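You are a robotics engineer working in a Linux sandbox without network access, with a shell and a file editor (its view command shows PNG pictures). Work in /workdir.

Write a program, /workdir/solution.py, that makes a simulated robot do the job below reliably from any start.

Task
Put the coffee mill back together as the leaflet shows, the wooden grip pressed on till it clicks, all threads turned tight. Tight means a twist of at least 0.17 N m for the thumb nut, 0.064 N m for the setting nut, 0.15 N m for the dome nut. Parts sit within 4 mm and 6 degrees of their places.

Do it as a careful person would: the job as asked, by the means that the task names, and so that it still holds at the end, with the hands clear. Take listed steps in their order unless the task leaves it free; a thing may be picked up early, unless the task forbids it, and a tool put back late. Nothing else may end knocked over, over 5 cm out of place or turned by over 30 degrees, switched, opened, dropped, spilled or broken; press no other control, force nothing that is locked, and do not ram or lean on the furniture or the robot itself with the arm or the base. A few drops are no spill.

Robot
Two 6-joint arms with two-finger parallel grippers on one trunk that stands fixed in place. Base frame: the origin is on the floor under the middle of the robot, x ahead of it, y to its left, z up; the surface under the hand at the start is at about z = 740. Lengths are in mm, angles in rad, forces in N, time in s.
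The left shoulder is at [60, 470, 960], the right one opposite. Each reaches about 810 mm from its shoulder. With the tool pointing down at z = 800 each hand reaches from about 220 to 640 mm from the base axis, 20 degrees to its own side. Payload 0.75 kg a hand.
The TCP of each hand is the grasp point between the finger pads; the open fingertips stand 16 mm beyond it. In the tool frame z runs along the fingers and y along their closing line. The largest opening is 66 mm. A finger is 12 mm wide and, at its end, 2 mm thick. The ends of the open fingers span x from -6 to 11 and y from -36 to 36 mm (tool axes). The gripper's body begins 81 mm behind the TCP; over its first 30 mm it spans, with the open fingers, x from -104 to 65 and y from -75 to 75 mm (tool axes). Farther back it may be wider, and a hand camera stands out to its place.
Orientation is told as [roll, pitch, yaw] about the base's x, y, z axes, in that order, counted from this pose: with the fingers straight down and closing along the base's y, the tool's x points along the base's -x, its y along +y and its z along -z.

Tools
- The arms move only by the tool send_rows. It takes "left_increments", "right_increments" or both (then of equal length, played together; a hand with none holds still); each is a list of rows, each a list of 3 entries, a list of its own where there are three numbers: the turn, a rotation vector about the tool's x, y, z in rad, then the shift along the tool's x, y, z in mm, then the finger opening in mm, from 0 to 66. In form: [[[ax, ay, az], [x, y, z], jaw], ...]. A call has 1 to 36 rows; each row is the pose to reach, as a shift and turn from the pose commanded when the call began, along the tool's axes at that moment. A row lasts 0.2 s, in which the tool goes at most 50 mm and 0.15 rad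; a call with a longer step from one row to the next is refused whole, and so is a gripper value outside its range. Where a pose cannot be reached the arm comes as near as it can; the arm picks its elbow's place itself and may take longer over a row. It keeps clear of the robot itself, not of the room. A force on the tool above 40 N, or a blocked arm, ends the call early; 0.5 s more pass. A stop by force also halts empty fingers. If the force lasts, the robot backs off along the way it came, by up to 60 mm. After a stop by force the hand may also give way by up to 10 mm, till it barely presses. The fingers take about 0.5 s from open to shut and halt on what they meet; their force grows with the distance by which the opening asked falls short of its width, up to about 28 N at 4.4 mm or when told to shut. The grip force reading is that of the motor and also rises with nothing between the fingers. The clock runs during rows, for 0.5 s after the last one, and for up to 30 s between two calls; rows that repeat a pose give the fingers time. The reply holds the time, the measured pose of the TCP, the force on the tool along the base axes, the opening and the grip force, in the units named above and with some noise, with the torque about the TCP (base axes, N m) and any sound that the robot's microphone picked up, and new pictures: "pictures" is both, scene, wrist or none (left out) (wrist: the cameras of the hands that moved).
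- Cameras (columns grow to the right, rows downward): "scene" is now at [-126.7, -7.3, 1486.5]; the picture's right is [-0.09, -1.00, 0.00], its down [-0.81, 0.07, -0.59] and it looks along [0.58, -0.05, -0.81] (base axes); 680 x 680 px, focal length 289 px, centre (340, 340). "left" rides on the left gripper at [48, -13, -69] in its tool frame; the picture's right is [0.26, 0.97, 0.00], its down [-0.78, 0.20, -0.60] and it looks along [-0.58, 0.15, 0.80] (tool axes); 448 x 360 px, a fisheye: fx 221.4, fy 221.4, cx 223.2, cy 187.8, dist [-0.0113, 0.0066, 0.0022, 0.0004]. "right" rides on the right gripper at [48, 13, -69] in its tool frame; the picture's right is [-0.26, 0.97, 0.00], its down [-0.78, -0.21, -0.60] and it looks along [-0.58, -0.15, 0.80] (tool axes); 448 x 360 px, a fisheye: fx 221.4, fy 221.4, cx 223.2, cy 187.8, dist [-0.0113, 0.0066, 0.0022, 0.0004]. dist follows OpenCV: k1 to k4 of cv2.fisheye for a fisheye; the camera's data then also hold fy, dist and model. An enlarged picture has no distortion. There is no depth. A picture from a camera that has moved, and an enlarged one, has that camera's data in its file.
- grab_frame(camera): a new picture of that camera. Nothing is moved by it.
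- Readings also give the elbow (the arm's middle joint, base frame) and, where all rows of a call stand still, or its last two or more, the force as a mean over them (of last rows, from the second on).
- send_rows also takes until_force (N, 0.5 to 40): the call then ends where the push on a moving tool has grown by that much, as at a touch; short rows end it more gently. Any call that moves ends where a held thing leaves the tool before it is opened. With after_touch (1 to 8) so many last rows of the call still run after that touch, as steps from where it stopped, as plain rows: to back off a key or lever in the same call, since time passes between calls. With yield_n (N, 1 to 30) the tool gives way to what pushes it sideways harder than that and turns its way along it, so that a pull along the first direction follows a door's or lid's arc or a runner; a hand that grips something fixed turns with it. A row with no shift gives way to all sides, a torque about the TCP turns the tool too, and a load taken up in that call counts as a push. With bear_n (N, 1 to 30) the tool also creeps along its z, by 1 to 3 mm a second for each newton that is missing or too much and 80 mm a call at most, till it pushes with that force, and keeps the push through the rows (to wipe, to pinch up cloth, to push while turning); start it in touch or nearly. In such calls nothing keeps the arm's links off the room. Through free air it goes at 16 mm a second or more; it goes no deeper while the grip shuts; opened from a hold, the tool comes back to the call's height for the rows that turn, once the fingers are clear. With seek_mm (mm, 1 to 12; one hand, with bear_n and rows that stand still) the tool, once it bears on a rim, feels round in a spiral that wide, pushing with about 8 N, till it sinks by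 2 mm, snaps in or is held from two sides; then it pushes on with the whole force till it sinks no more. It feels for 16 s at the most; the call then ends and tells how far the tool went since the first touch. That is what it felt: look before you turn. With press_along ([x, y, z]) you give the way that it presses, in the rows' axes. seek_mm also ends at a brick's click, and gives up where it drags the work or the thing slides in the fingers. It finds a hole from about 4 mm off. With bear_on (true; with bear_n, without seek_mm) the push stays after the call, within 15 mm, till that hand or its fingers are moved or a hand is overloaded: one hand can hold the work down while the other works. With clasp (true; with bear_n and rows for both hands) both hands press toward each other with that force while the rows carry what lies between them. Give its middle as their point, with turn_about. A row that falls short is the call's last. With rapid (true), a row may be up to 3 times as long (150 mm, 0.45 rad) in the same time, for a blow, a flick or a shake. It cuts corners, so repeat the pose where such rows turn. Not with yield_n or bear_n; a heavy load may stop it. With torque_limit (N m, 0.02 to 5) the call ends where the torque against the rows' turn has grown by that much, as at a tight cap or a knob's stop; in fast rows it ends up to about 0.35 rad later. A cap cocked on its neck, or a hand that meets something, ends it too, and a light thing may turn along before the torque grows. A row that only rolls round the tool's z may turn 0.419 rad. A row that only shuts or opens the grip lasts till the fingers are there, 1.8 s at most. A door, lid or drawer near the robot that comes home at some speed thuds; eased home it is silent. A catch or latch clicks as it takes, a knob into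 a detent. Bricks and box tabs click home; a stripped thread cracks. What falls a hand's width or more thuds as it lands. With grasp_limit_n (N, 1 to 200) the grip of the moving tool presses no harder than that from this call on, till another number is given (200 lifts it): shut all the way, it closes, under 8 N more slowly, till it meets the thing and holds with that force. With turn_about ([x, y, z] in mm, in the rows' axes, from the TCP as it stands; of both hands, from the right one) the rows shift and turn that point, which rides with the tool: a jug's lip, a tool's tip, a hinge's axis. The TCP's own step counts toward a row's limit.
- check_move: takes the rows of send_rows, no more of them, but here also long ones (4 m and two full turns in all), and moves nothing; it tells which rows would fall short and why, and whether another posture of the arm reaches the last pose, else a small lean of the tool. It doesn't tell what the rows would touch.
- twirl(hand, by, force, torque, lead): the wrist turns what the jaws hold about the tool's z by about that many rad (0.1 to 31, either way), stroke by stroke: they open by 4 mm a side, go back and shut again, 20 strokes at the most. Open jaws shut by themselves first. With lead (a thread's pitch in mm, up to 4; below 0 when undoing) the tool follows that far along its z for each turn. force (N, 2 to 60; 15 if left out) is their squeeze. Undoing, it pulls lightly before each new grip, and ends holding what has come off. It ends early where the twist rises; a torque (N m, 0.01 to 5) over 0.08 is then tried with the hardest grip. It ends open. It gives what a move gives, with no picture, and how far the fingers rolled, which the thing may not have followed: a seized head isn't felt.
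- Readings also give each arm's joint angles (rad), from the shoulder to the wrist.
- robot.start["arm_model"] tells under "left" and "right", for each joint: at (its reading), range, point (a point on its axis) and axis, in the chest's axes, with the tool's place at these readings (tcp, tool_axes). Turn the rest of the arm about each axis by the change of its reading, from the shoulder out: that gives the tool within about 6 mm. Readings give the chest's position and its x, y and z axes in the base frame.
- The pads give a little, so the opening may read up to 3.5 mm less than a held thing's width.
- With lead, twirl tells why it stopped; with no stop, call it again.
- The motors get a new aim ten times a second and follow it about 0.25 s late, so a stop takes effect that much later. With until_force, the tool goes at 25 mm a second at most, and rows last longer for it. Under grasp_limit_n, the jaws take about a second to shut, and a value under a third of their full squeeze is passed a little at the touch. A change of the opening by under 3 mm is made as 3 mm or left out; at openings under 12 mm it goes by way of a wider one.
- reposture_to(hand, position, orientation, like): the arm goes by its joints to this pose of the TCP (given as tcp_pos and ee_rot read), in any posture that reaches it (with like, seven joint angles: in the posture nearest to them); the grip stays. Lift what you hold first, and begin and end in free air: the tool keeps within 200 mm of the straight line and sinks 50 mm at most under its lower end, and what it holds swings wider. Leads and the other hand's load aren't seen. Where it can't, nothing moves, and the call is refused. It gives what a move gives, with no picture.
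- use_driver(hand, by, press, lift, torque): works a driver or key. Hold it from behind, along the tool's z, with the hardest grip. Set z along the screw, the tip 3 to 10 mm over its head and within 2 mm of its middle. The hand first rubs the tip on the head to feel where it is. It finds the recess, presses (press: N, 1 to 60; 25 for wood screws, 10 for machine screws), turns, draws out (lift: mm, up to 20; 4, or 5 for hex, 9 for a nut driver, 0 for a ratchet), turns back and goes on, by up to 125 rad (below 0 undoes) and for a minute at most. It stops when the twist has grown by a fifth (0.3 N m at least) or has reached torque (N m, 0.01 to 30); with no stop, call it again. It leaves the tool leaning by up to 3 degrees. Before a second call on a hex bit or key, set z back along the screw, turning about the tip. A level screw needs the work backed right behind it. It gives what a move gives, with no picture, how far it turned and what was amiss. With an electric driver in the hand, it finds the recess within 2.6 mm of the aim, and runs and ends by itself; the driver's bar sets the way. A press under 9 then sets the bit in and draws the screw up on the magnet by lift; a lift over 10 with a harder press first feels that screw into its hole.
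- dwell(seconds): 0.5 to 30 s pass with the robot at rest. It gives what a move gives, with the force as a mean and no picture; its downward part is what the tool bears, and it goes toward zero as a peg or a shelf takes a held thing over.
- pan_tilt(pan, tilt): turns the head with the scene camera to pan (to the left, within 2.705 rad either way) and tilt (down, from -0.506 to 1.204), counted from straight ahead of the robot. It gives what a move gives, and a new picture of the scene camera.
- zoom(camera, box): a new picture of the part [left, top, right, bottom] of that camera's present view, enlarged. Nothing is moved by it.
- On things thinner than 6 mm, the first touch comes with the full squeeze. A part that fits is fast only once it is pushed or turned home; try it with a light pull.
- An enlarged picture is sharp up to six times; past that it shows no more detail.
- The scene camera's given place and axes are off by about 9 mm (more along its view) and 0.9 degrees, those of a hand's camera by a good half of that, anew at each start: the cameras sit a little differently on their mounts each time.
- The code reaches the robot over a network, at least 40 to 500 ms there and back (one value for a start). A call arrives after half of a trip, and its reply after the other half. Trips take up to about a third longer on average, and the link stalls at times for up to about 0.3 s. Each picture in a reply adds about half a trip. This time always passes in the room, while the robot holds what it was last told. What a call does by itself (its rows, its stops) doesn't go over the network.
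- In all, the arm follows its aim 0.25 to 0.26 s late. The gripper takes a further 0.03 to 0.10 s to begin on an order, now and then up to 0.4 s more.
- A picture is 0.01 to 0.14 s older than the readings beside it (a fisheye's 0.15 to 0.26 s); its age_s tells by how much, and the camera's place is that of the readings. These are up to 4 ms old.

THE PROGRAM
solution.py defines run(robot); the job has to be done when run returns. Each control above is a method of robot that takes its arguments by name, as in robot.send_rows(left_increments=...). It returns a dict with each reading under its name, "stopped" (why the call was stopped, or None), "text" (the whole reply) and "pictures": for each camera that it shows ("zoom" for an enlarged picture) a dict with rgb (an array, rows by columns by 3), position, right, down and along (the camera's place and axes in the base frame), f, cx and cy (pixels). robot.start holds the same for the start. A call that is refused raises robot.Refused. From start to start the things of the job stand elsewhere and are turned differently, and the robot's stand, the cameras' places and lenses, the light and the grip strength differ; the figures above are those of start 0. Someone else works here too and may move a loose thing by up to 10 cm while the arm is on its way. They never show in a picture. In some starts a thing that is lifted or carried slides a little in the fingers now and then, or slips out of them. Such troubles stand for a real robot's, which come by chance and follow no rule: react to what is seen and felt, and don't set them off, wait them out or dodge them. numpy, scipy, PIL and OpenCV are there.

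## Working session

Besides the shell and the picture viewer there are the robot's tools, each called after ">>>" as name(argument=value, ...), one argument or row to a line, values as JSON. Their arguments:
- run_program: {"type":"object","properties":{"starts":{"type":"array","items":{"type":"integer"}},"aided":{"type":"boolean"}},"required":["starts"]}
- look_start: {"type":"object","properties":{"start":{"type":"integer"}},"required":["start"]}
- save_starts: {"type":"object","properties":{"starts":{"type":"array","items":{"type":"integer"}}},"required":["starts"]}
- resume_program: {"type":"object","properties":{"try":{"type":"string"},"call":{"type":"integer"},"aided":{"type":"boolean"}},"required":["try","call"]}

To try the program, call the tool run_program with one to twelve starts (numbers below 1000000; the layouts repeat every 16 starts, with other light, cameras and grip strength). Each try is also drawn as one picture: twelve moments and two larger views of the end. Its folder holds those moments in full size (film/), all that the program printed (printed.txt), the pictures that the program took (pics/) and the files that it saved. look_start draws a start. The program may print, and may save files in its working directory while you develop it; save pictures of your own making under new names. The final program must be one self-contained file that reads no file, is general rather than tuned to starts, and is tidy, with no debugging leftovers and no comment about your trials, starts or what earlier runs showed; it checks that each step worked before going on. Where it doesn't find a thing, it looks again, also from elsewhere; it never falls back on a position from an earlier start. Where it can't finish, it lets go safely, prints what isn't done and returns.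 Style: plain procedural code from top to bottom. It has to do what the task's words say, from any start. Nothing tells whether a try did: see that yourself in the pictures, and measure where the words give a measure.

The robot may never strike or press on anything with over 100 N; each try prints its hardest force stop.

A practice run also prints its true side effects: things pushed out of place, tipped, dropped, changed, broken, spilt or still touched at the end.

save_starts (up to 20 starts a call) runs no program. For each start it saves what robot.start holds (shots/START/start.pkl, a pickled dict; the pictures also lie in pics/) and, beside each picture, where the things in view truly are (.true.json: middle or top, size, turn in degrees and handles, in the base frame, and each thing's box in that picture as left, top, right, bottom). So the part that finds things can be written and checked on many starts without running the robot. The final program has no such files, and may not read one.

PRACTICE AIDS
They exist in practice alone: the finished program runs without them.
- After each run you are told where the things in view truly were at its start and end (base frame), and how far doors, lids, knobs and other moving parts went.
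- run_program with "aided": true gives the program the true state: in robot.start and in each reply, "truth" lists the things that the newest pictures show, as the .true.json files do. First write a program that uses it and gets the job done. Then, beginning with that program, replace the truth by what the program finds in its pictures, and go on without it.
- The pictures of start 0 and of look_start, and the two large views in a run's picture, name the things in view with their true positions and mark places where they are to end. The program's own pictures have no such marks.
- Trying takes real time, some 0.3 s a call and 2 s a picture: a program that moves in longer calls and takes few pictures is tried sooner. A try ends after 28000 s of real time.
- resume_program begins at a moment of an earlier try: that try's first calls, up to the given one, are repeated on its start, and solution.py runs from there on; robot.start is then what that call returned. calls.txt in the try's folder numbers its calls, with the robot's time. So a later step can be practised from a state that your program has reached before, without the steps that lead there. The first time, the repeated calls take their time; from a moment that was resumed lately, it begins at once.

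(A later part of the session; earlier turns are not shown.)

```bash
cd /workdir && wc -l src/*.py && cat src/4_arm.py
```

```text
  202 src/1_shapes.py
  208 src/2_vision.py
  111 src/3_find.py
  249 src/4_arm.py
  177 src/5_plan.py
  253 src/6_look.py
  117 src/7_handle.py
  363 src/8_job.py
  141 src/9_dev.py
 1821 total
# ---------------------------------------------------------------- the arms

SHOULDERS = {'left': np.array([60., 470, 960]), 'right': np.array([60., -470, 960])}
UPPER_ARM, FOREARM, HAND = 305.85, 300.0, 199.7
LOWEST, HIGHEST = np.array([-3, -1.2, .4, -2.2, .35, -2.6]), np.array([3, 1.41, 2.7, 2.2, 2.1, 2.6])
GIVE = np.array([5, 5, 5, 30, 30, 30]) / 1000  # rad for each N m
DOWN = np.diag([-1., 1, -1])
ROBOT = {}  # the link to the robot and its latest readings
ARMS = {hand: dict(errors=np.zeros(9),  # of the six joint readings and of the shoulder's place
                   mount=np.eye(4),  # how the hand's camera is off its given place
                   command=None,  # the joint angles last commanded
                   goal=None,  # the joint angles that they were to bring about
                   way=np.zeros(6),  # the direction in which each joint last went, against its friction
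                   bias=np.zeros(6),  # what else each joint trails by, as under a load
                   held=None,  # the name of the part in the fingers
                   grip=None,  # the tool's pose in that part's frame
                   origin=None,  # where that part was taken from
                   jaw=66.0, width=0.0, barring=False) for hand in SHOULDERS}


class Mishap(Exception):
    """A step didn't go as planned."""


def call(control, **arguments):
    try:
        reply = getattr(ROBOT['link'], control)(**arguments)
    except ROBOT['link'].Refused as refusal:
        raise Mishap(f'{control} was refused: {refusal}') from None
    if 'left_tcp_pos' in reply:
        ROBOT['now'] = reply
    return reply


def reading(hand, what):
    return ROBOT['now'][f'{hand}_{what}']


def aim(place, yaw, tilt=0):
    """The tool's pose with the fingers tilted from straight down toward the direction yaw (degrees)."""
    return frame(place, turn([0, 0, np.radians(yaw)]) @ turn([0, -np.radians(tilt), 0]) @ DOWN)


def chain(hand, angles):
    """A point on each joint's axis, the axes, and the tool's pose."""
    axes, axis_list = np.eye(3), []
    for angle, about in zip(angles, (2, 1, 1, 2, 1, 2)):
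        axis_list.append(axes[:, about])
        axes = axes @ turn(np.eye(3)[about] * angle)
    shoulder = SHOULDERS[hand]
    elbow = shoulder + UPPER_ARM * turn(axis_list[1] * angles[1])[:, 2]
    wrist = elbow + FOREARM * axis_list[3]
    points = np.array([shoulder, shoulder, elbow, wrist, wrist, wrist])
    return points, np.array(axis_list), frame(wrist + HAND * axes[:, 2], axes)


def forward(hand, angles):
    return chain(hand, angles)[2]


def inverse(hand, pose):
    wrist = pose[:3, 3] - HAND * pose[:3, 2] - SHOULDERS[hand]
    elbow = np.arccos(min(1, (wrist @ wrist - UPPER_ARM ** 2 - FOREARM ** 2) / (2 * UPPER_ARM * FOREARM)))
    swing = np.arctan2(wrist[1], wrist[0])
    lean = np.arccos(wrist[2] / norm(wrist)) - np.arctan2(FOREARM * np.sin(elbow), UPPER_ARM + FOREARM * np.cos(elbow))
    rest = (turn([0, 0, swing]) @ turn([0, lean + elbow, 0])).T @ pose[:3, :3]
    return np.array([swing, lean, elbow, np.arctan2(rest[1, 2], rest[0, 2]), np.arccos(np.clip(rest[2, 2], -1, 1)),
                     np.arctan2(rest[2, 1], -rest[2, 0])])


def true_pose(hand, angles, errors=None):
    errors = ARMS[hand]['errors'] if errors is None else errors
    return frame(errors[6:]) @ forward(hand, angles + errors[:6])


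def angles_for(hand, pose):
    errors = ARMS[hand]['errors']
    return inverse(hand, frame(-errors[6:]) @ pose) - errors[:6]


def read_pose(hand):
    return frame(reading(hand, 'tcp_pos'), Rotation.from_euler('xyz', reading(hand, 'ee_rot')).as_matrix() @ DOWN)


def joints(hand):
    return inverse(hand, read_pose(hand))


def tool(hand):
    return true_pose(hand, joints(hand))


def lag(hand, angles):
    """How far the soft joints trail their command: by friction, by the links' weight and by the load."""
    points, axes, pose = chain(hand, angles)
    weight = np.zeros(6)
    for mass, middle, borne_by in ((.8, points[1:3].mean(0), 2), (.9, points[2:4].mean(0), 3),
                                   (.9, apply(pose, [-12, 0, -115]), 6)):
        weight[:borne_by] += (axes * np.cross(middle - points, [0, 0, -.00981 * mass])).sum(1)[:borne_by]
    friction = ARMS[hand]['way'] * [4, 3 + 1.25 * abs(weight[1]), 8, 2.6, 2.1, 5]
    return (friction - weight * [0, 2.45, 2.75, 10, 6, 0]) / 1000 + ARMS[hand]['bias']


def learn_lag(hand):
    """Takes what the arm now trails by as what it will trail by on its further way."""
    arm = ARMS[hand]
    arm['goal'] = joints(hand)
    arm['bias'] += arm['command'] - arm['goal'] - lag(hand, arm['goal'])


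def anchor(hand):
    """Commands the present pose outright, so that the rows that follow start from a known command."""
    arm = ARMS[hand]
    arm.update(goal=joints(hand), way=np.zeros(6), bias=np.zeros(6))
    command = arm['goal'] + lag(hand, arm['goal'])
    pose = forward(hand, command)
    call('reposture_to', hand=hand, position=pose[:3, 3].tolist(), like=reading(hand, 'joint angles'),
         orientation=Rotation.from_matrix(pose[:3, :3] @ DOWN).as_euler('xyz').tolist())
    arm['command'] = command


def lost_load(hand):
    return ARMS[hand]['held'] and reading(hand, 'width') < .4 * ARMS[hand]['width'] - .5


def send(hand, commands, **options):
    """Sends one row for each set of joint angles. Tells whether the torque limit among the options ended the call."""
    arm = ARMS[hand]
    for first in range(0, len(commands), 36):
        start = inv(forward(hand, arm['command']))
        steps = [change_to(start @ forward(hand, angles), np.eye(4)) for angles in commands[first:first + 36]]
        rows = [[step[3:].tolist(), step[:3].tolist(), float(arm['jaw'])] for step in steps]
        stopped = call('send_rows', **{f'{hand}_increments': rows}, **options)['stopped']
        arm['command'] = commands[first:first + 36][-1]
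        if stopped:
            arm.update(command=joints(hand), goal=joints(hand), way=np.zeros(6))
            if 'torque' not in stopped:
                raise Mishap(stopped)
            return True
    if lost_load(hand):
        raise Mishap(f'the {arm["held"]} left the fingers')
    return False


def wait_till_still(hand):
    for _ in range(12):
        before = joints(hand)
        call('dwell', seconds=.5)
        if np.abs(joints(hand) - before).max() < .004:
            return


def follow(hand, path, settle=True):
    """Leads the joints through a list of angles. To settle, the command ends where friction keeps them still."""
    arm, commands = ARMS[hand], []
    for angles in path:
        arm['way'] = np.clip(arm['way'] + (angles - arm['goal']) / .002, -1, 1)
        arm['goal'] = angles
        commands.append(angles + lag(hand, angles))
    if settle:
        arm['way'] = np.zeros(6)
        commands += [commands[-1], arm['goal'] + lag(hand, arm['goal'])]
    send(hand, commands)
    if np.abs(joints(hand) - arm['goal']).max() > .03:
        wait_till_still(hand)


def path_between(hand, start, end, speed, straight):
    """Joint angles, row by row, that ease from start to end at no more than speed mm a row."""
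    first = forward(hand, start)
    change = change_to(forward(hand, end), first)

    def on_the_way(share):
        return inverse(hand, nudged(first, share * change)) if straight else start + share * (end - start)

    poses = [forward(hand, on_the_way(share)) for share in np.linspace(0, 1, 9)]
    steps = np.array([change_to(b, a) for a, b in zip(poses, poses[1:])])
    rows = max(norm(steps[:, :3], axis=1).max() / speed, norm(steps[:, 3:], axis=1).max() / min(.12, speed / 170),
               np.abs(end - start).max() / 8 / .16)
    count = int(np.ceil(4 * np.pi * rows + .01))
    return [on_the_way((1 - np.cos(np.pi * (i + 1) / count)) / 2) for i in range(count)]


def move(hand, pose, speed=8, settle=True):
    follow(hand, path_between(hand, ARMS[hand]['goal'], angles_for(hand, pose), speed, True), settle)


def move_exactly(hand, pose, speed=8):
    move(hand, pose, speed)
    if np.abs(pose[:3, 3] - tool(hand)[:3, 3]).max() > 1.5:
        learn_lag(hand)
        move(hand, pose, 5)


def shift(hand, by, rows=1):
    """Shifts the command as it stands; against something solid that makes about 0.6 N for each mm."""
    start = forward(hand, ARMS[hand]['command'])
    send(hand, [inverse(hand, frame(np.multiply(by, (i + 1) / rows)) @ start) for i in range(rows)])
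    ARMS[hand]['goal'] = joints(hand)


def roll(hand, angle, rate=.4, **options):
    """Turns the wrist, clockwise as seen from behind the tool."""
    count = int(abs(angle) / rate) + 1
    start = ARMS[hand]['command']
    stopped = send(hand, [start + np.eye(6)[5] * angle * (i + 1) / count for i in range(count)], **options)
    ARMS[hand]['goal'] = joints(hand)
    return stopped


def set_jaw(hand, opening):
    ARMS[hand]['jaw'] = min(66, opening)
    send(hand, [ARMS[hand]['command']] * 2)
    return reading(hand, 'width')


def press(hand, force):
    """Bears straight down on what the tool touches, by straining the soft joints as that force does."""
    arm = ARMS[hand]
    points, axes, pose = chain(hand, joints(hand))
    give = GIVE * (axes * np.cross(pose[:3, 3] - points, [0, 0, -force / 1000])).sum(1)
    arm.update(goal=joints(hand), way=np.zeros(6), bias=np.zeros(6))
    send(hand, np.linspace(arm['command'], arm['goal'] + lag(hand, arm['goal']) + give, 4)[1:])


def glide(hand, pose, depth, point, step=1.2, force=4.0):
    """Sinks in small steps till the tool is depth below the pose, keeping a point of the tool on its line.

    Gives False where something bears the tool with the force before it gets there.
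    """
    outward = turn([0, 0, joints(hand)[0]])
    free, least = [], np.inf
    for count in range(90):
        out, aside, above = (apply(tool(hand), point) - apply(pose, point)) @ outward
        if above < -depth:
            return True
        least = min(least, above + step * count)
        late = above + step * count - least
        if late < 2 and len(free) < 8:
            free.append(reading(hand, 'force')[2])
        if late > 1.5 * force + 10 or late > force + 2.5 and reading(hand, 'force')[2] > np.median(free) + force:
            break
        least += .1
        wound = 500 * (ARMS[hand]['command'][0] - joints(hand)[0])
        shift(hand, outward @ [np.clip(-.3 * out, -.2, .2) * step, -.6 * aside - 3 * np.clip(aside / .6, -1, 1) - wound,
                               -step])
    return False
```

```bash
cd /workdir && cat src/7_handle.py
```

```text
# ---------------------------------------------------------------- taking and leaving parts

def viewing(pose):
    """The pose from which to look at what the fingers would hold; a tilted hand carries its camera lower."""
    return raised(pose, 45 - 55 * min(0, pose[2, 0]))


def take(hand, name, grip, width):
    """Grips the part over which the hand hovers."""
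    arm, pose = ARMS[hand], THINGS[name] @ grip
    move_exactly(hand, raised(pose, 26))
    move(hand, raised(pose, 13), 6, settle=False)
    glide(hand, pose, -1.2, [0, 0, 10], 2)
    held = set_jaw(hand, 0)
    if not width - 4.5 < held < width + 2.5:
        set_jaw(hand, opening_for(width))
        move(hand, raised(pose, 45))
        raise Mishap(f'the fingers did not close on the {name} as they should')
    arm.update(held=name, grip=grip, width=held, origin=THINGS[name])


def let_go(hand, rise=50):
    arm = ARMS[hand]
    press(hand, 0)
    pose = tool(hand)
    THINGS[arm['held']], arm['held'] = pose @ inv(arm['grip']), None
    set_jaw(hand, opening_for(arm['width']) - 3)
    learn_lag(hand)
    if rise:
        move(hand, raised(pose, rise), 10)


def set_down(hand, pose):
    """Stands the held part on the table or on its rest."""
    arm = ARMS[hand]
    name, goal = arm['held'], pose @ arm['grip']
    travel(hand, raised(goal, 50), 20 if name == 'case' else 30)
    learn_lag(hand)
    move_exactly(hand, raised(goal, 24))
    move(hand, raised(goal, 10), 6, settle=False)
    glide(hand, goal, 1, [0, 0, 10], 2.5, 8 if name == 'case' else 3)
    let_go(hand, (viewing(goal) - goal)[2, 3])
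    THINGS[name] = aligned(THINGS[name], pose[:3, 2])
    THINGS[name][2, 3] = TABLE + 10 * (pose[2, 3] > TABLE + 7)
    if not locate(hand, name):
        find_again(name)


def in_the_way(name, pose):
    """Whether a part stands where the mill is to be built, or where the tray goes into it."""
    x, y, _ = apply(inv(WORK['spot']), dots_of(name, pose)).T
    return ((np.abs(x) < 115) & (np.abs(y) < 115) | (x < 0) & (np.abs(y) < 62) & (x > -290)).any()


def spare_spot(name, goal, tilts):
    """A free place on the table to which a part can be brought, and from which it can be brought to the goal."""
    if not plan_carry(name, THINGS[name], THINGS[name]):
        raise Mishap(f'no hand can get at the {name}')
    others = cKDTree(obstacles(name)[:, :2])
    footprint = DOTS[kind_of(name)][::len(DOTS[kind_of(name)]) // 150 + 1]
    turning = kind_of(name) in SYMMETRY
    spots = grid(range(260, 601, 20), span(280, 20), all_round(12) if turning else [0])
    detours = sum(weight * norm(spots[:, :2] - pose[:2, 3], axis=1)
                  + turning * ((spots[:, 2] - yaw_of(pose) + 180) % 360 - 180) ** 2 / 50
                  for pose, weight in ((THINGS[name], 1), (goal, 1.5)))
    spots = [flat(x, y, TABLE, yaw) for x, y, yaw in spots[np.argsort(detours)]]
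    for room, drop in ((45, 0), (25, 0), (25, 5), (12, 5)):
        free = (raised(spot, drop) for spot in spots if norm(spot[:2, 3] - WORK['spot'][:2, 3]) > 135 + room
                and apply(spot, footprint)[:, 1].max() < 335 - room
                and others.query(apply(spot, footprint)[:, :2], distance_upper_bound=room)[0].min() > room
                and not in_the_way(name, spot))
        good = []
        for _, spot in zip(range(80), free):
            onward = plan_carry(name, raised(spot, -drop), goal, tilts)
            there = onward and plan_carry(name, THINGS[name], spot)
            if there:
                good.append((there[0] + onward[0], spot))
            if len(good) == (12 if turning else 3):
                break
        if good:
            return min(good, key=lambda entry: entry[0])[1]
    raise Mishap(f'no hand can bring the {name} to its place')


def put_aside(name, goal, tilts):
    hand, end = grasp(name, spare_spot(name, goal, tilts))
    move(hand, raised(tool(hand), 40))
    set_down(hand, end)


def way_for(name, goal, tilts):
    """Plans how to bring a part to the goal; where no one grip will do, it first moves the part on the table."""
    for _ in range(3):
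        plan = plan_carry(name, THINGS[name], goal, tilts)
        if plan:
            return plan[1:]
        put_aside(name, goal, tilts)
    raise Mishap(f'no hand can bring the {name} to its place')


def grasp(name, goal, tilts=ANY_TILT):
    """Grips a part so that it can be brought to the goal. Gives the hand and the pose in which the part will arrive."""
    for _ in range(5):
        hand, grip, width, end = way_for(name, goal, tilts)
        expected = THINGS[name]
        park(other(hand))
        ARMS[hand]['jaw'] = opening_for(max(width, 28))
        travel(hand, viewing(expected @ grip))
        if not locate(hand, name):
            find_again(name)
        elif norm(THINGS[name][:3, 3] - expected[:3, 3]) < 6:
            ARMS[hand]['jaw'] = opening_for(width)
            take(hand, name, grip, width)
            return hand, end
    raise Mishap(f'the {name} could not be gripped')
```

```bash
cd /workdir && cat src/8_job.py && cat src/9_dev.py
```

```text
# ---------------------------------------------------------------- the leaflet's steps

BESIDE = [(0, 0), (.9, 0), (-.9, 0), (0, .9), (0, -.9), (1.1, 1.1), (-1.1, -1.1), (1.1, -1.1), (-1.1, 1.1)]
TRAY_IN_HAND = flat(-50, 0, 12)  # as far as the tray goes into the case with the fingers on it
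TRAY_TILTS = (35, 43)


def tilts_for(name):
    return {'dome': (0, 0), 'tray': TRAY_TILTS}.get(name, ANY_TILT)


def bring_case():
    """Clears a place near the robot and stands the case there, with its front toward the right arm."""
    fixed = cKDTree(np.vstack([dots_of(name)[:, :2] for name in ('rest 2', 'bridge', 'crank')]))
    spots = [flat(262, y, TABLE, 90) for y in range(0, 50, 8)]
    WORK['spot'] = max(spots, key=lambda spot: min(40, fixed.query(dots_of('case', spot)[:, :2])[0].min()))
    WORK['reserved'] = [dots_of(name, WORK['spot'] @ SEATS[name]) for name in ('case', 'board')]
    for name in sorted(SEATS, key=lambda name: name == 'tray'):
        goal = WORK['spot'] @ (TRAY_IN_HAND if name == 'tray' else SEATS[name])
        if name not in ('case', 'bridge', 'crank') and in_the_way(name, THINGS[name]):
            put_aside(name, goal, tilts_for(name))
    WORK['reserved'] = []
    hand, end = grasp('case', WORK['spot'])
    start, others = THINGS['case'], cKDTree(obstacles('case'))
    shifts = [step for step in grid(range(-120, 1, 8), span(48, 8), [0])
              if norm((start[:3, 3] + step - SHOULDERS[hand])[:2]) < 672]
    nearer = max(shifts, key=lambda step: min(15, others.query(dots_of('case')[::5] + step)[0].min()) - norm(step) / 20)
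    move(hand, frame(nearer + [0, 0, 20]) @ tool(hand))  # at full stretch the arm is too weak to lift it
    for _ in range(2):
        learn_lag(hand)
        move(hand, raised(tool(hand), 25))
    learn_lag(hand)
    set_down(hand, end)


def entry_of(name, yaw):
    """The pose in which a part meets what it goes onto."""
    host, _, height, _ = ENTRIES[kind_of(name)]
    seat = raised(seat_of(name, yaw), height)
    if host == 'crank':
        return frame(apply(THINGS[host], [0, -80.2, 21]), aligned(seat, THINGS[host][:3, 2])[:3, :3])
    if host != 'case':
        seat[:2, 3] = apply(THINGS[host], [0, 0, DOTS[host][:, 2].max()])[:2]
    return aligned(seat)


def slip_down(hand, pose, depth, point):
    """Lets a threaded part sink along its rod; where it catches on a shoulder, lifts it a little and tries beside."""
    for x, y in BESIDE:
        beside = frame([x, y, 0]) @ pose
        if x or y:
            caught = tool(hand)[2, 3] - pose[2, 3]
            press(hand, 0)
            move(hand, raised(beside, caught + 9), 5)
            move(hand, raised(beside, caught + 5), 5, settle=False)
        if glide(hand, beside, depth, point, 2):
            return True
    return False


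def take_aim(hand, name, yaw):
    """Brings the held part over the mill, looks at both, and gives the tool's pose in which they meet."""
    arm, (host, hover, height, _) = ARMS[hand], ENTRIES[kind_of(name)]
    entry = entry_of(name, yaw)
    pose, marks = raised(entry, hover - height) @ arm['grip'], [entry[:3, 3]]
    rods = [host] if 'bridge' in BUILT else []
    if name == 'bridge':
        marks, rods = [*marks, *marks, *apply(THINGS['case'], [(0, -50, 143), (0, 50, 143)])], ['case', 'spindle']
    travel(hand, pose if name == 'board' else vantage(hand, pose, np.array(marks)), 30)
    learn_lag(hand)
    locate_load(hand)
    if name != 'board':
        locate_mill(hand_view(hand, entry[:3, 3] - [0, 0, 15], 50), rods)
    return entry_of(name, yaw) @ arm['grip']


def lower_on(hand, name, yaw):
    """Lowers the held part onto the mill as far as it goes freely."""
    host, hover, height, last = ENTRIES[kind_of(name)]
    for x, y in BESIDE[:1] + BESIDE:
        pose = frame([x, y, 0]) @ take_aim(hand, name, yaw)
        point = inv(ARMS[hand]['grip'])[:3, 3]
        move_exactly(hand, raised(pose, hover - height - 4))
        move(hand, raised(pose, 11), 6, settle=False)
        if glide(hand, pose, min(4, height - last), point, force=3):
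            if name == 'bridge':  # on the spindle now, it has yet to meet the studs
                slip_down(hand, pose, 25, point)
                pose[:2, 3] += seat_of(name)[:2, 3] - apply(pose, point)[:2]
            if slip_down(hand, pose, height - last, point):
                return
        press(hand, 0)
        move(hand, raised(pose, hover - height))
    raise Mishap(f'the {name} does not go onto the {host}')


def put_on(name):
    """Fetches a part and lowers it onto the mill. Gives the hand, which still holds it."""
    hand, end = grasp(name, raised(seat_of(name), ENTRIES[kind_of(name)][3]), tilts_for(name))
    move(hand, raised(tool(hand), 40), 10)
    lower_on(hand, name, yaw_of(end))
    return hand


def add(name):
    hand = put_on(name)
    let_go(hand, max(50, ENTRIES[name][2] + 20))
    BUILT.append(name)
    THINGS[name] = seat_of(name, yaw_of(THINGS[name]))
    if locate_mill(hand_view(hand, dots_of(name).mean(0), 65), [name])[name]['score'] < .4:
        raise Mishap(f'the {name} does not sit in its place')


def add_board():
    """The held board hides the studs, so the hand looks at them beforehand, from where it will be."""
    if 'board' not in BUILT:
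        hand, grip, _, end = way_for('board', seat_of('board'), ANY_TILT)
        park(other(hand))
        ARMS[hand]['jaw'] = 66
        travel(hand, raised(end, ENTRIES['board'][1]) @ grip @ frame([0, 0, -20]))
        locate_mill(hand_view(hand))
        locate_mill(hand_view(hand, THINGS['case'][:3, 3] + [0, 0, 115], 70))
    add('board')


def add_tray():
    hand, _ = grasp('tray', THINGS['case'] @ TRAY_IN_HAND, TRAY_TILTS)
    arm = ARMS[hand]
    move(hand, raised(tool(hand), 40), 10)
    travel(hand, THINGS['case'] @ flat(-145, 0, 30) @ arm['grip'], 30)
    learn_lag(hand)
    locate_load(hand)
    locate_mill(hand_view(hand))
    for x in (-135, -124, -108, -80, -50):
        move_exactly(hand, aligned(THINGS['case']) @ flat(x + 50) @ TRAY_IN_HAND @ arm['grip'], 5)
    let_go(hand, 0)
    BUILT.append('tray')
    THINGS['tray'] = seat_of('tray') @ flat(-37.5)
    move(hand, frame(-45 * THINGS['case'][:3, 0]) @ tool(hand))


def shut_tray():
    """Pushes the tray home by its knob, swaying it so that its front plate finds the slot."""
    hand, knob = 'right', aim([-58.5, 0, 18.5], 0, 43) @ frame([-3, 0, -9])
    for _ in range(5):
        travel(hand, THINGS['case'] @ aim([-112, 0, 85], 0, 15))
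        locate_mill(hand_view(hand, apply(THINGS['case'], [-70, 0, 35]), 65), ['tray'],
                    np.outer(np.arange(-20, 45, .7), THINGS['case'][:3, 0]))
        start, short = THINGS['tray'] @ knob, -(inv(seat_of('tray')) @ THINGS['tray'])[0, 3]
        if short < 1.8:
            return
        ARMS[hand]['jaw'] = 32
        move(hand, frame(THINGS['case'][:3, :3] @ [-25, 0, 15]) @ start, 12)
        move_exactly(hand, start, 6)
        set_jaw(hand, 0)
        home = seat_of('tray') @ knob
        ways = [[-min(short, 9), 0, 0]] + [[x, 2.5 * (-1) ** i, 0] for i, x in enumerate(np.linspace(-6, 2, 7))]
        for way in ways + [[3, 0, 0]]:
            move(hand, frame(THINGS['case'][:3, :3] @ way) @ home, 4, settle=False)
        press(hand, 0)
        set_jaw(hand, 60)
        THINGS['tray'] = seat_of('tray')
        move(hand, frame(THINGS['case'][:3, :3] @ [-35, 0, 15]) @ home)


def nut_grip(hand, name):
    """The tool's pose upright over a nut, with the fingers on two flats and the wrist wound back as far as it goes."""
    flats = FLATS[kind_of(name)]
    poses = [aim(apply(THINGS[name], [0, 0, 7]) + [0, 0, 11.5], yaw)
             for yaw in all_round(flats, yaw_of(THINGS[name]) + 180 / flats - 90)]
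    return min(poses, key=lambda pose: abs(angles_for(hand, pose)[5] + 2.3))


def locate_nut(hand, name):
    locate_mill(hand_view(hand, THINGS[name][:3, 3], 45), [name], grid(span(2.5, .5), span(2.5, .5), span(4, .5)))
    return (inv(seat_of(name)) @ THINGS[name])[2, 3]


def grip_nut(hand, name):
    """Grips a nut on the mill anew, for the next stroke. Gives its height above its seat."""
    width = GRIPS[kind_of(name)][0][1]
    if norm(tool(hand)[:3, 3] - nut_grip(hand, name)[:3, 3]) > 8:
        park(other(hand))
        ARMS[hand]['jaw'] = width + 9
        travel(hand, raised(nut_grip(hand, name), 40))
        locate_nut(hand, name)
        move_exactly(hand, raised(nut_grip(hand, name), 20))
        move_exactly(hand, nut_grip(hand, name), 6)
    else:
        press(hand, 0)
        set_jaw(hand, width + 9)
        roll(hand, angles_for(hand, nut_grip(hand, name))[5] - joints(hand)[5])
    height = locate_nut(hand, name)
    if (np.abs(change_to(nut_grip(hand, name), tool(hand))) > [.8, .8, 1.2, .02, .02, .06]).any():
        move_exactly(hand, nut_grip(hand, name), 8)
    if abs(set_jaw(hand, 0) - width + 1) > 3:
        raise Mishap(f'the fingers did not close on the {name} nut as they should')
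    return height


def turn_nut(hand, name, angle, rate=.4, **options):
    before = joints(hand)[5]
    stopped = roll(hand, min(angle, HIGHEST[5] - before), rate, **options)
    THINGS[name] = THINGS[name] @ flat(yaw=np.degrees(before - joints(hand)[5]))
    return stopped


def leave_nut(hand, name):
    press(hand, 0)
    set_jaw(hand, GRIPS[kind_of(name)][0][1] + 9)
    move(hand, raised(tool(hand), 45), 10)


def run_down(hand, name, force):
    """Turns a nut down its thread till it meets its seat."""
    for _ in range(16):
        height = grip_nut(hand, name)
        press(hand, force)
        if height < .5 or turn_nut(hand, name, 5.2, torque_limit=.06) and height < 2:
            return
    raise Mishap(f'the {name} nut does not run down its thread')


def twist(hand):
    """The torque on the tool about the vertical, read once the wrist's own friction has eased."""
    return np.mean([call('dwell', seconds=.7)[f'{hand}_moment'][2] for _ in range(4)][1:])


def tighten(hand, name, torque, force):
    """Turns a nut on in short steps till it resists with the torque, with a new grip where the fingers roll off it."""
    for _ in range(8):
        grip_nut(hand, name)
        press(hand, force)
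        if turn_nut(hand, name, 5.2, .2, torque_limit=.05):
            press(hand, force)
            start = tool(hand)
            while joints(hand)[5] < HIGHEST[5] - .1 and norm((tool(hand) - start)[:2, 3]) < 2.5:
                missing = torque - twist(hand)
                if missing < 0:
                    return leave_nut(hand, name)
                turn_nut(hand, name, np.clip(2 * missing, .08, .25))
    raise Mishap(f'the {name} nut does not come tight')


def add_nut(name, force):
    hand = put_on(name)
    let_go(hand, 60)
    BUILT.append(name)
    THINGS[name] = raised(seat_of(name, yaw_of(THINGS[name])), 6)
    run_down('left', name, force)
    leave_nut('left', name)


def tighten_thumb_nuts():
    for name, torque in (('thumb 2', .21), ('thumb', .21)):
        tighten('left', name, torque, 10)


def bar_crank():
    """Sets the right hand's fingers on both sides of the crank, so that the spindle can't turn."""
    fork = flat(yaw=2) @ aim([0, -70, 7], 90, 80)
    park('left')
    ARMS['right']['jaw'] = 50
    travel('right', seat_of('crank') @ flat(0, -55, 25) @ fork)
    locate_mill(hand_view('right', THINGS['crank'][:3, 3], 70))
    move_exactly('right', aligned(seat_of('crank')) @ flat(0, -42) @ fork)
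    move_exactly('right', aligned(seat_of('crank')) @ fork)
    set_jaw('right', 20)
    ARMS['right']['barring'] = True


def unbar_crank():
    ARMS['right']['barring'] = False
    set_jaw('right', 50)
    move('right', tool('right') @ frame([0, 0, -55]))


def add_dome():
    hand = put_on('dome')
    press(hand, 3)
    roll(hand, HIGHEST[5] - joints(hand)[5], .25)  # it stands on the very tip of the spindle till its thread has caught
    let_go(hand, 45)
    BUILT.append('dome')
    THINGS['dome'] = raised(seat_of('dome', yaw_of(THINGS['dome'])), 6)
    bar_crank()
    run_down('left', 'dome', 5)
    tighten('left', 'dome', .2, 8)
    unbar_crank()


def add_grip():
    hand = put_on('grip')
    for force in range(4, 20, 2):
        press(hand, force)
        if 'snap' in ROBOT['now']['text']:
            break
    let_go(hand)
    BUILT.append('grip')
    THINGS['grip'] = THINGS['crank'] @ flat(0, -80.2, 5.3)
    locate_mill(hand_view(hand))


def get_ready():
    for hand in ARMS:
        anchor(hand)
    calibrate(find_all())


STEPS = [('finding the parts', get_ready), ('case', bring_case), ('top board', add_board), ('tray', add_tray),
         ('shutting the tray', shut_tray), ('burr ring', add, 'ring'), ('spindle', add, 'spindle'),
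         ('hopper', add, 'hopper'), ('bridge', add, 'bridge'), ('first thumb nut', add_nut, 'thumb', 4),
         ('second thumb nut', add_nut, 'thumb 2', 4), ('tightening the thumb nuts', tighten_thumb_nuts),
         ('spacer', add, 'spacer'), ('setting nut', add_nut, 'setting', 9),
         ('tightening the setting nut', tighten, 'left', 'setting', .1, 18), ('crank', add, 'crank'),
         ('collar', add, 'collar'), ('dome nut', add_dome), ('wooden grip', add_grip),
         ('clearing the hands', park, *ARMS)]


def recover():
    """After a mishap, empties and parks both hands and finds what has left them."""
    lost = []
    for hand, arm in ARMS.items():
        if lost_load(hand):
            THINGS[arm['held']] = flat(*tool(hand)[:2, 3], TABLE)
            lost.append(arm['held'])
            arm['held'] = None
        if arm['barring']:
            unbar_crank()
        press(hand, 0)
        if arm['held']:
            set_down(hand, arm['origin'])
        set_jaw(hand, max(arm['jaw'], reading(hand, 'width') + 9, 30))
    park(*ARMS)
    for hand in ARMS:
        anchor(hand)
    for name in lost:
        find_again(name)


def attempt(step, arguments):
    """Tries a step a few times, and tells whether it was done. Either way the hands end empty."""
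    for _ in range(4):
        try:
            step(*arguments)
            return True
        except Mishap as mishap:
            print(f'Setback: {mishap}.')
        for _ in range(3):
            try:
                recover()
                break
            except Mishap as mishap:
                print(f'Setback: {mishap}.')
    return False


def run(robot):
    ROBOT.update(link=robot, now=robot.start)
    for number, (_, step, *arguments) in enumerate(STEPS):
        if not attempt(step, arguments):
            print('Not done: ' + ', '.join(title for title, *_ in STEPS[number:]) + '.')
            return
    print('The mill is together.')

# ================================================================ development hook
import time as _time, pickle as _pickle, base64 as _b64, traceback as _tb, resource as _res
np.set_printoptions(precision=1, suppress=True, linewidth=220)
cv2.setNumThreads(1)
_N = {'mill case': 'case', 'grounds tray': 'tray', 'top board': 'board', 'burr ring': 'ring', 'burr spindle': 'spindle', 'red hopper': 'hopper', 'iron bridge': 'bridge', 'white spacer': 'spacer', 'mill crank': 'crank', 'brass collar': 'collar', 'thumb nut': 'thumb', 'setting nut': 'setting', 'dome nut': 'dome', 'wooden grip': 'grip'}
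_D = dict(n=0, truth=[], log=[], view=None, fit=None, pic=None)
_G = globals()
def _p(*a): print(f"[{_D['n']} {ROBOT['now'].get('t', 0):.0f}s]", *a, file=_D['f'], flush=True)
def _wrap(name):
    def deco(f):
        if name in _G:
            old = _G[name]; _G[name] = lambda *a, **k: f(old, *a, **k)
    return deco
def _desc(T): return f"{T[:3,3]} az{(np.degrees(np.arctan2(T[1,1],T[0,1]))+90)%360-180:.0f}/t{-np.degrees(np.arcsin(T[2,0])):.0f}"
def _err(name, pose=None):
    pose = THINGS[name] if pose is None else pose; k = kind_of(name); V = SHAPES[k]['corners']
    c = apply(pose, (V.min(0) + V.max(0)) / 2); T = [t for t in _D['truth'] if _N.get(t['name']) == k]
    if not T: return f'{name} {pose[:3,3]} y{yaw_of(pose):.1f} t{tilt_of(pose):.1f}'
    t = min(T, key=lambda t: norm(c - t['centre'])); m = 360 / {**SYMMETRY, **FLATS}.get(k, 1e9)
    return f"{name} {pose[:3,3]} y{yaw_of(pose):.0f} ERR{c - t['centre']} dy{(yaw_of(pose) - t['yaw'] - 90 + m / 2) % m - m / 2:.1f} t{tilt_of(pose):.1f}/{t.get('tilt')}"
@_wrap('call')
def _(old, control, **k):
    r = old(control, **k); _D['n'] += 1
    if r.get('pictures'): _D['truth'] = r.get('truth') or []
    _D['log'].append((_D['n'], control, {'k': list(k)} | {a: b for a, b in r.items() if a not in ('pictures', 'text') and (a != 'truth' or r.get('pictures'))}))
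    news = [l for l in r['text'].split('\n') if l and not l.startswith(('left', 'right', 'chest', 'head', 't:', 'stops so', 'picture')) or 'reach' in l]
    if news and control not in ('zoom', 'grab_frame', 'pan_tilt') or r.get('stopped'): _p('NEWS', control, str(news)[:300])
    return r
@_wrap('fit')
def _(old, views, pieces, *a):
    old(views, pieces, *a); _D['fit'] = views, pieces
def _draw(tag, which=-1):
    if not _D['fit']: return
    views, pieces = _D['fit']; view = views[which]
    keep = {k: v for k, v in view.items() if k in ('f', 'centre', 'dist', 'size')}
    names = {id(s): k for k, s in SHAPES.items()}; names.update({id(FINGERS[s]): f'F{s}' for s in FINGERS}); names.update({id(FINGERTIPS[s]): f'T{s}' for s in FINGERS})
    pk = lambda shapes: [(names[id(s)], o) for s, o in shapes]
    _pickle.dump(dict(keep, n=view.get('n'), rig=view['rig']['pose'], mount=view['mount'], screens=pk(view['screens']), truth=_D['truth'], before=_D.get('before'),
                      pieces=[dict(t, shapes=pk(t['shapes'])) for t in view.get('shows', pieces)]), open(f"v{_D['n']:04d}_{tag.replace(' ', '')}.pkl", 'wb'))
def _state():
    strip = lambda v: {k: x for k, x in v.items() if k in ('f', 'centre', 'dist', 'size', 'mount')}
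    return _pickle.dumps(dict(THINGS=THINGS, BUILT=BUILT, WORK=WORK, n=_D['n'], ARMS={h: {k: strip(v) if k == 'lens' else v for k, v in a.items()} for h, a in ARMS.items()},
                              SCENE={k: strip(v) if k == 'view' else v for k, v in SCENE.items()}, now={k: v for k, v in ROBOT['now'].items() if k.startswith(('left', 'right'))}))
@_wrap('view_of')
def _(old, *a):
    _D['before'] = _state(); return dict(old(*a), n=_D['n'])
@_wrap('search')
def _(old, views, name, *a):
    r = old(views, name, *a); _p('search', name, f'{r[0]:.2f}', None if r[1] is None else _err(name, r[1])); return r
@_wrap('find_mount')
def _(old, hand):
    try: old(hand)
    finally: _p('mount', hand, change_to(ARMS[hand]['mount'], np.eye(4)) * [1, 1, 1, 57, 57, 57], f"{_D['fit'][0][0]['rig']['score']:.2f}"); _draw('mount', 0)
@_wrap('place_view')
def _(old, hand, view):
    r = old(hand, view); g = view['rig']; _p('place_view', hand, r, f"{g['score']:.2f}/{g['seen']}", change_to(g['pose'], g['guess']) * [1, 1, 1, 57, 57, 57]); _draw('cal'); return r
@_wrap('solve_errors')
def _(old, hand, views):
    old(hand, views); _D['res' + hand] = np.array([change_to(v['rig']['pose'], true_pose(hand, v['joints'])) * [1, 1, 1, 57, 57, 57] for v in views])
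@_wrap('calibrate')
def _(old, views):
    old(views)
    for h in ARMS: _p('errors', h, np.degrees(ARMS[h]['errors'][:6]), ARMS[h]['errors'][6:], 'rms', (_D['res' + h] ** 2).mean(0) ** .5 * [1, 1, 1, 10, 10, 10], len(_D['res' + h]))
    _draw('scene', 1)
    if _D['truth']: call('grab_frame', camera='scene')
    for n in THINGS: _p('  ', _err(n))
@_wrap('locate')
def _(old, hand, name, *a):
    before = THINGS[name]; r = old(hand, name, *a); t = _D['fit'][1][0]
    _p('locate', hand, r, f"{t['score']:.2f}/{t['seen']}", 'moved', change_to(t['pose'], before)[:3], _err(name, t['pose'])); _draw('loc_' + name); return r
@_wrap('locate_load')
def _(old, hand):
    arm = ARMS[hand]; name = arm['held']
    try: return old(hand)
    finally:
        t = _D['fit'][1][0]; _p('load', f"{t['score']:.2f}/{t['seen']}", change_to(t['pose'], frame([3, 0, 9])) * [1, 1, 1, 57, 57, 57], _err(name, tool(hand) @ inv(arm['grip']))); _draw('load_' + name)
@_wrap('locate_mill')
def _(old, view, *a, **k):
    before = THINGS['case']; r = None
    try: r = old(view, *a, **k); return r
    finally:
        _p('mill', change_to(THINGS['case'], before) * [1, 1, 1, 57, 57, 57], ' '.join(f"{n[:3]} {t['score']:.2f}/{t['seen']}" for n, t in r.items()) if r else _D['fit'][1][0]['score']); _draw('mill')
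        for n in dict.fromkeys(['case', *(['spindle'] if 'spindle' in BUILT else []), *BUILT[-1:], *(a[0] if a else [])]): _p('   .', _err(n))
@_wrap('take')
def _(old, hand, name, grip, width):
    try: old(hand, name, grip, width)
    finally: _p('take', hand, name, _desc(tool(hand)), 'miss', change_to(inv(THINGS[name] @ grip) @ tool(hand), np.eye(4)) * [1, 1, 1, 57, 57, 57], 'w', reading(hand, 'width'))
@_wrap('let_go')
def _(old, hand, *a):
    _p('let_go', _desc(tool(hand)), 'w', reading(hand, 'width')); old(hand, *a)
@_wrap('send')
def _(old, hand, *a, **k):
    r = old(hand, *a, **k); _D['log'][-1][2].update(hand=hand, cmd=ARMS[hand]['command'].copy(), q=joints(hand)); return r
@_wrap('grip_nut')
def _(old, hand, name, *a):
    r = old(hand, name, *a); _p('grip_nut', f'h={r:.2f}', 'miss', change_to(tool(hand), nut_grip(hand, name)) * [1, 1, 1, 57, 57, 57], 'w', reading(hand, 'width')); return r
@_wrap('turn_nut')
def _(old, hand, name, *a, **k):
    T = tool(hand); r = old(hand, name, *a, **k); _p('turn', r, f'q6 {joints(hand)[5]:.2f}', tool(hand)[:3, 3] - T[:3, 3], 'Mz', reading(hand, 'moment')[2], 'Fz', reading(hand, 'force')[2], 'w', reading(hand, 'width')); return r
@_wrap('twist')
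def _(old, hand):
    r = old(hand); _p('twist', f'{r:.3f}', [e[2][hand + '_moment'][2] for e in _D['log'][-4:]]); return r
@_wrap('vantage')
def _(old, hand, pose, marks):
    r = old(hand, pose, marks); _p('vantage', (r - pose)[:3, 3], _desc(r)); return r
@_wrap('put_aside')
def _(old, name, *a):
    _p('put_aside', name); old(name, *a)
@_wrap('shift')
def _(old, hand, *a, **k):
    old(hand, *a, **k)
    if 'trace' in _D: _D['trace'].append((tool(hand), reading(hand, 'force')[2]))
@_wrap('glide')
def _(old, hand, pose, depth, point, *a, **k):
    _D['trace'] = [(tool(hand), reading(hand, 'force')[2])]; r = None
    try: r = old(hand, pose, depth, point, *a, **k); return r
    finally:
        E = np.array([np.r_[apply(T, point) - apply(pose, point), f] for T, f in _D.pop('trace')])[-14:].T
        _p('glide', r, depth, *(['\n     x', E[0], '\n     y', E[1], '\n     z', E[2], '\n     F', E[3]] if not r else ['at0', E[:3, np.abs(E[2]).argmin()], 'end', E[:, -1]]))
_oi = Mishap.__init__
def _mi(self, *a):
    _oi(self, *a); _p('MISHAP', *a); _D['mis'] = _D.get('mis', 0) + 1
    if _D['mis'] > 3: raise RuntimeError(a)
Mishap.__init__ = _mi
def _step(i, title, f):
    def g(*a):
        _D.setdefault(f's{i}', None) or _D.update({f's{i}': open(f'state{i}.pkl', 'wb').write(_state())}); _p(f'======== step {i} {title} cpu {_time.process_time():.0f}'); return f(*a)
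    return g
_run = run
def run(robot):
    _D['f'] = open('log.txt', 'w'); ROBOT.update(link=robot, now=robot.start)
    STEPS[:] = [(t, _step(i, t, f), *a) for i, (t, f, *a) in enumerate(STEPS)][_FIRST:_LAST + 1]
    if _STATE:
        S = _pickle.loads(_b64.b64decode(_STATE)); THINGS.update(S['THINGS']); BUILT[:] = S['BUILT']; WORK.update(S['WORK']); SCENE.update(S['SCENE']); _D['n'] = S['n']
        for h in ARMS: ARMS[h].update(S['ARMS'][h])
        for k, v in S['now'].items(): robot.start.setdefault(k, v)
    try: _G.get('_main', _run)(robot)
    except Exception: print(_tb.format_exc()[-100 if _D.get('mis', 0) > 3 else -700:])
    _pickle.dump(_D['log'], open('calls.pkl', 'wb')); open(f'state{_LAST + 1}.pkl', 'wb').write(_state())
    print('calls', _D['n'], 'cpu', round(_time.process_time()), 'MB', _res.getrusage(0).ru_maxrss // 1024)
```

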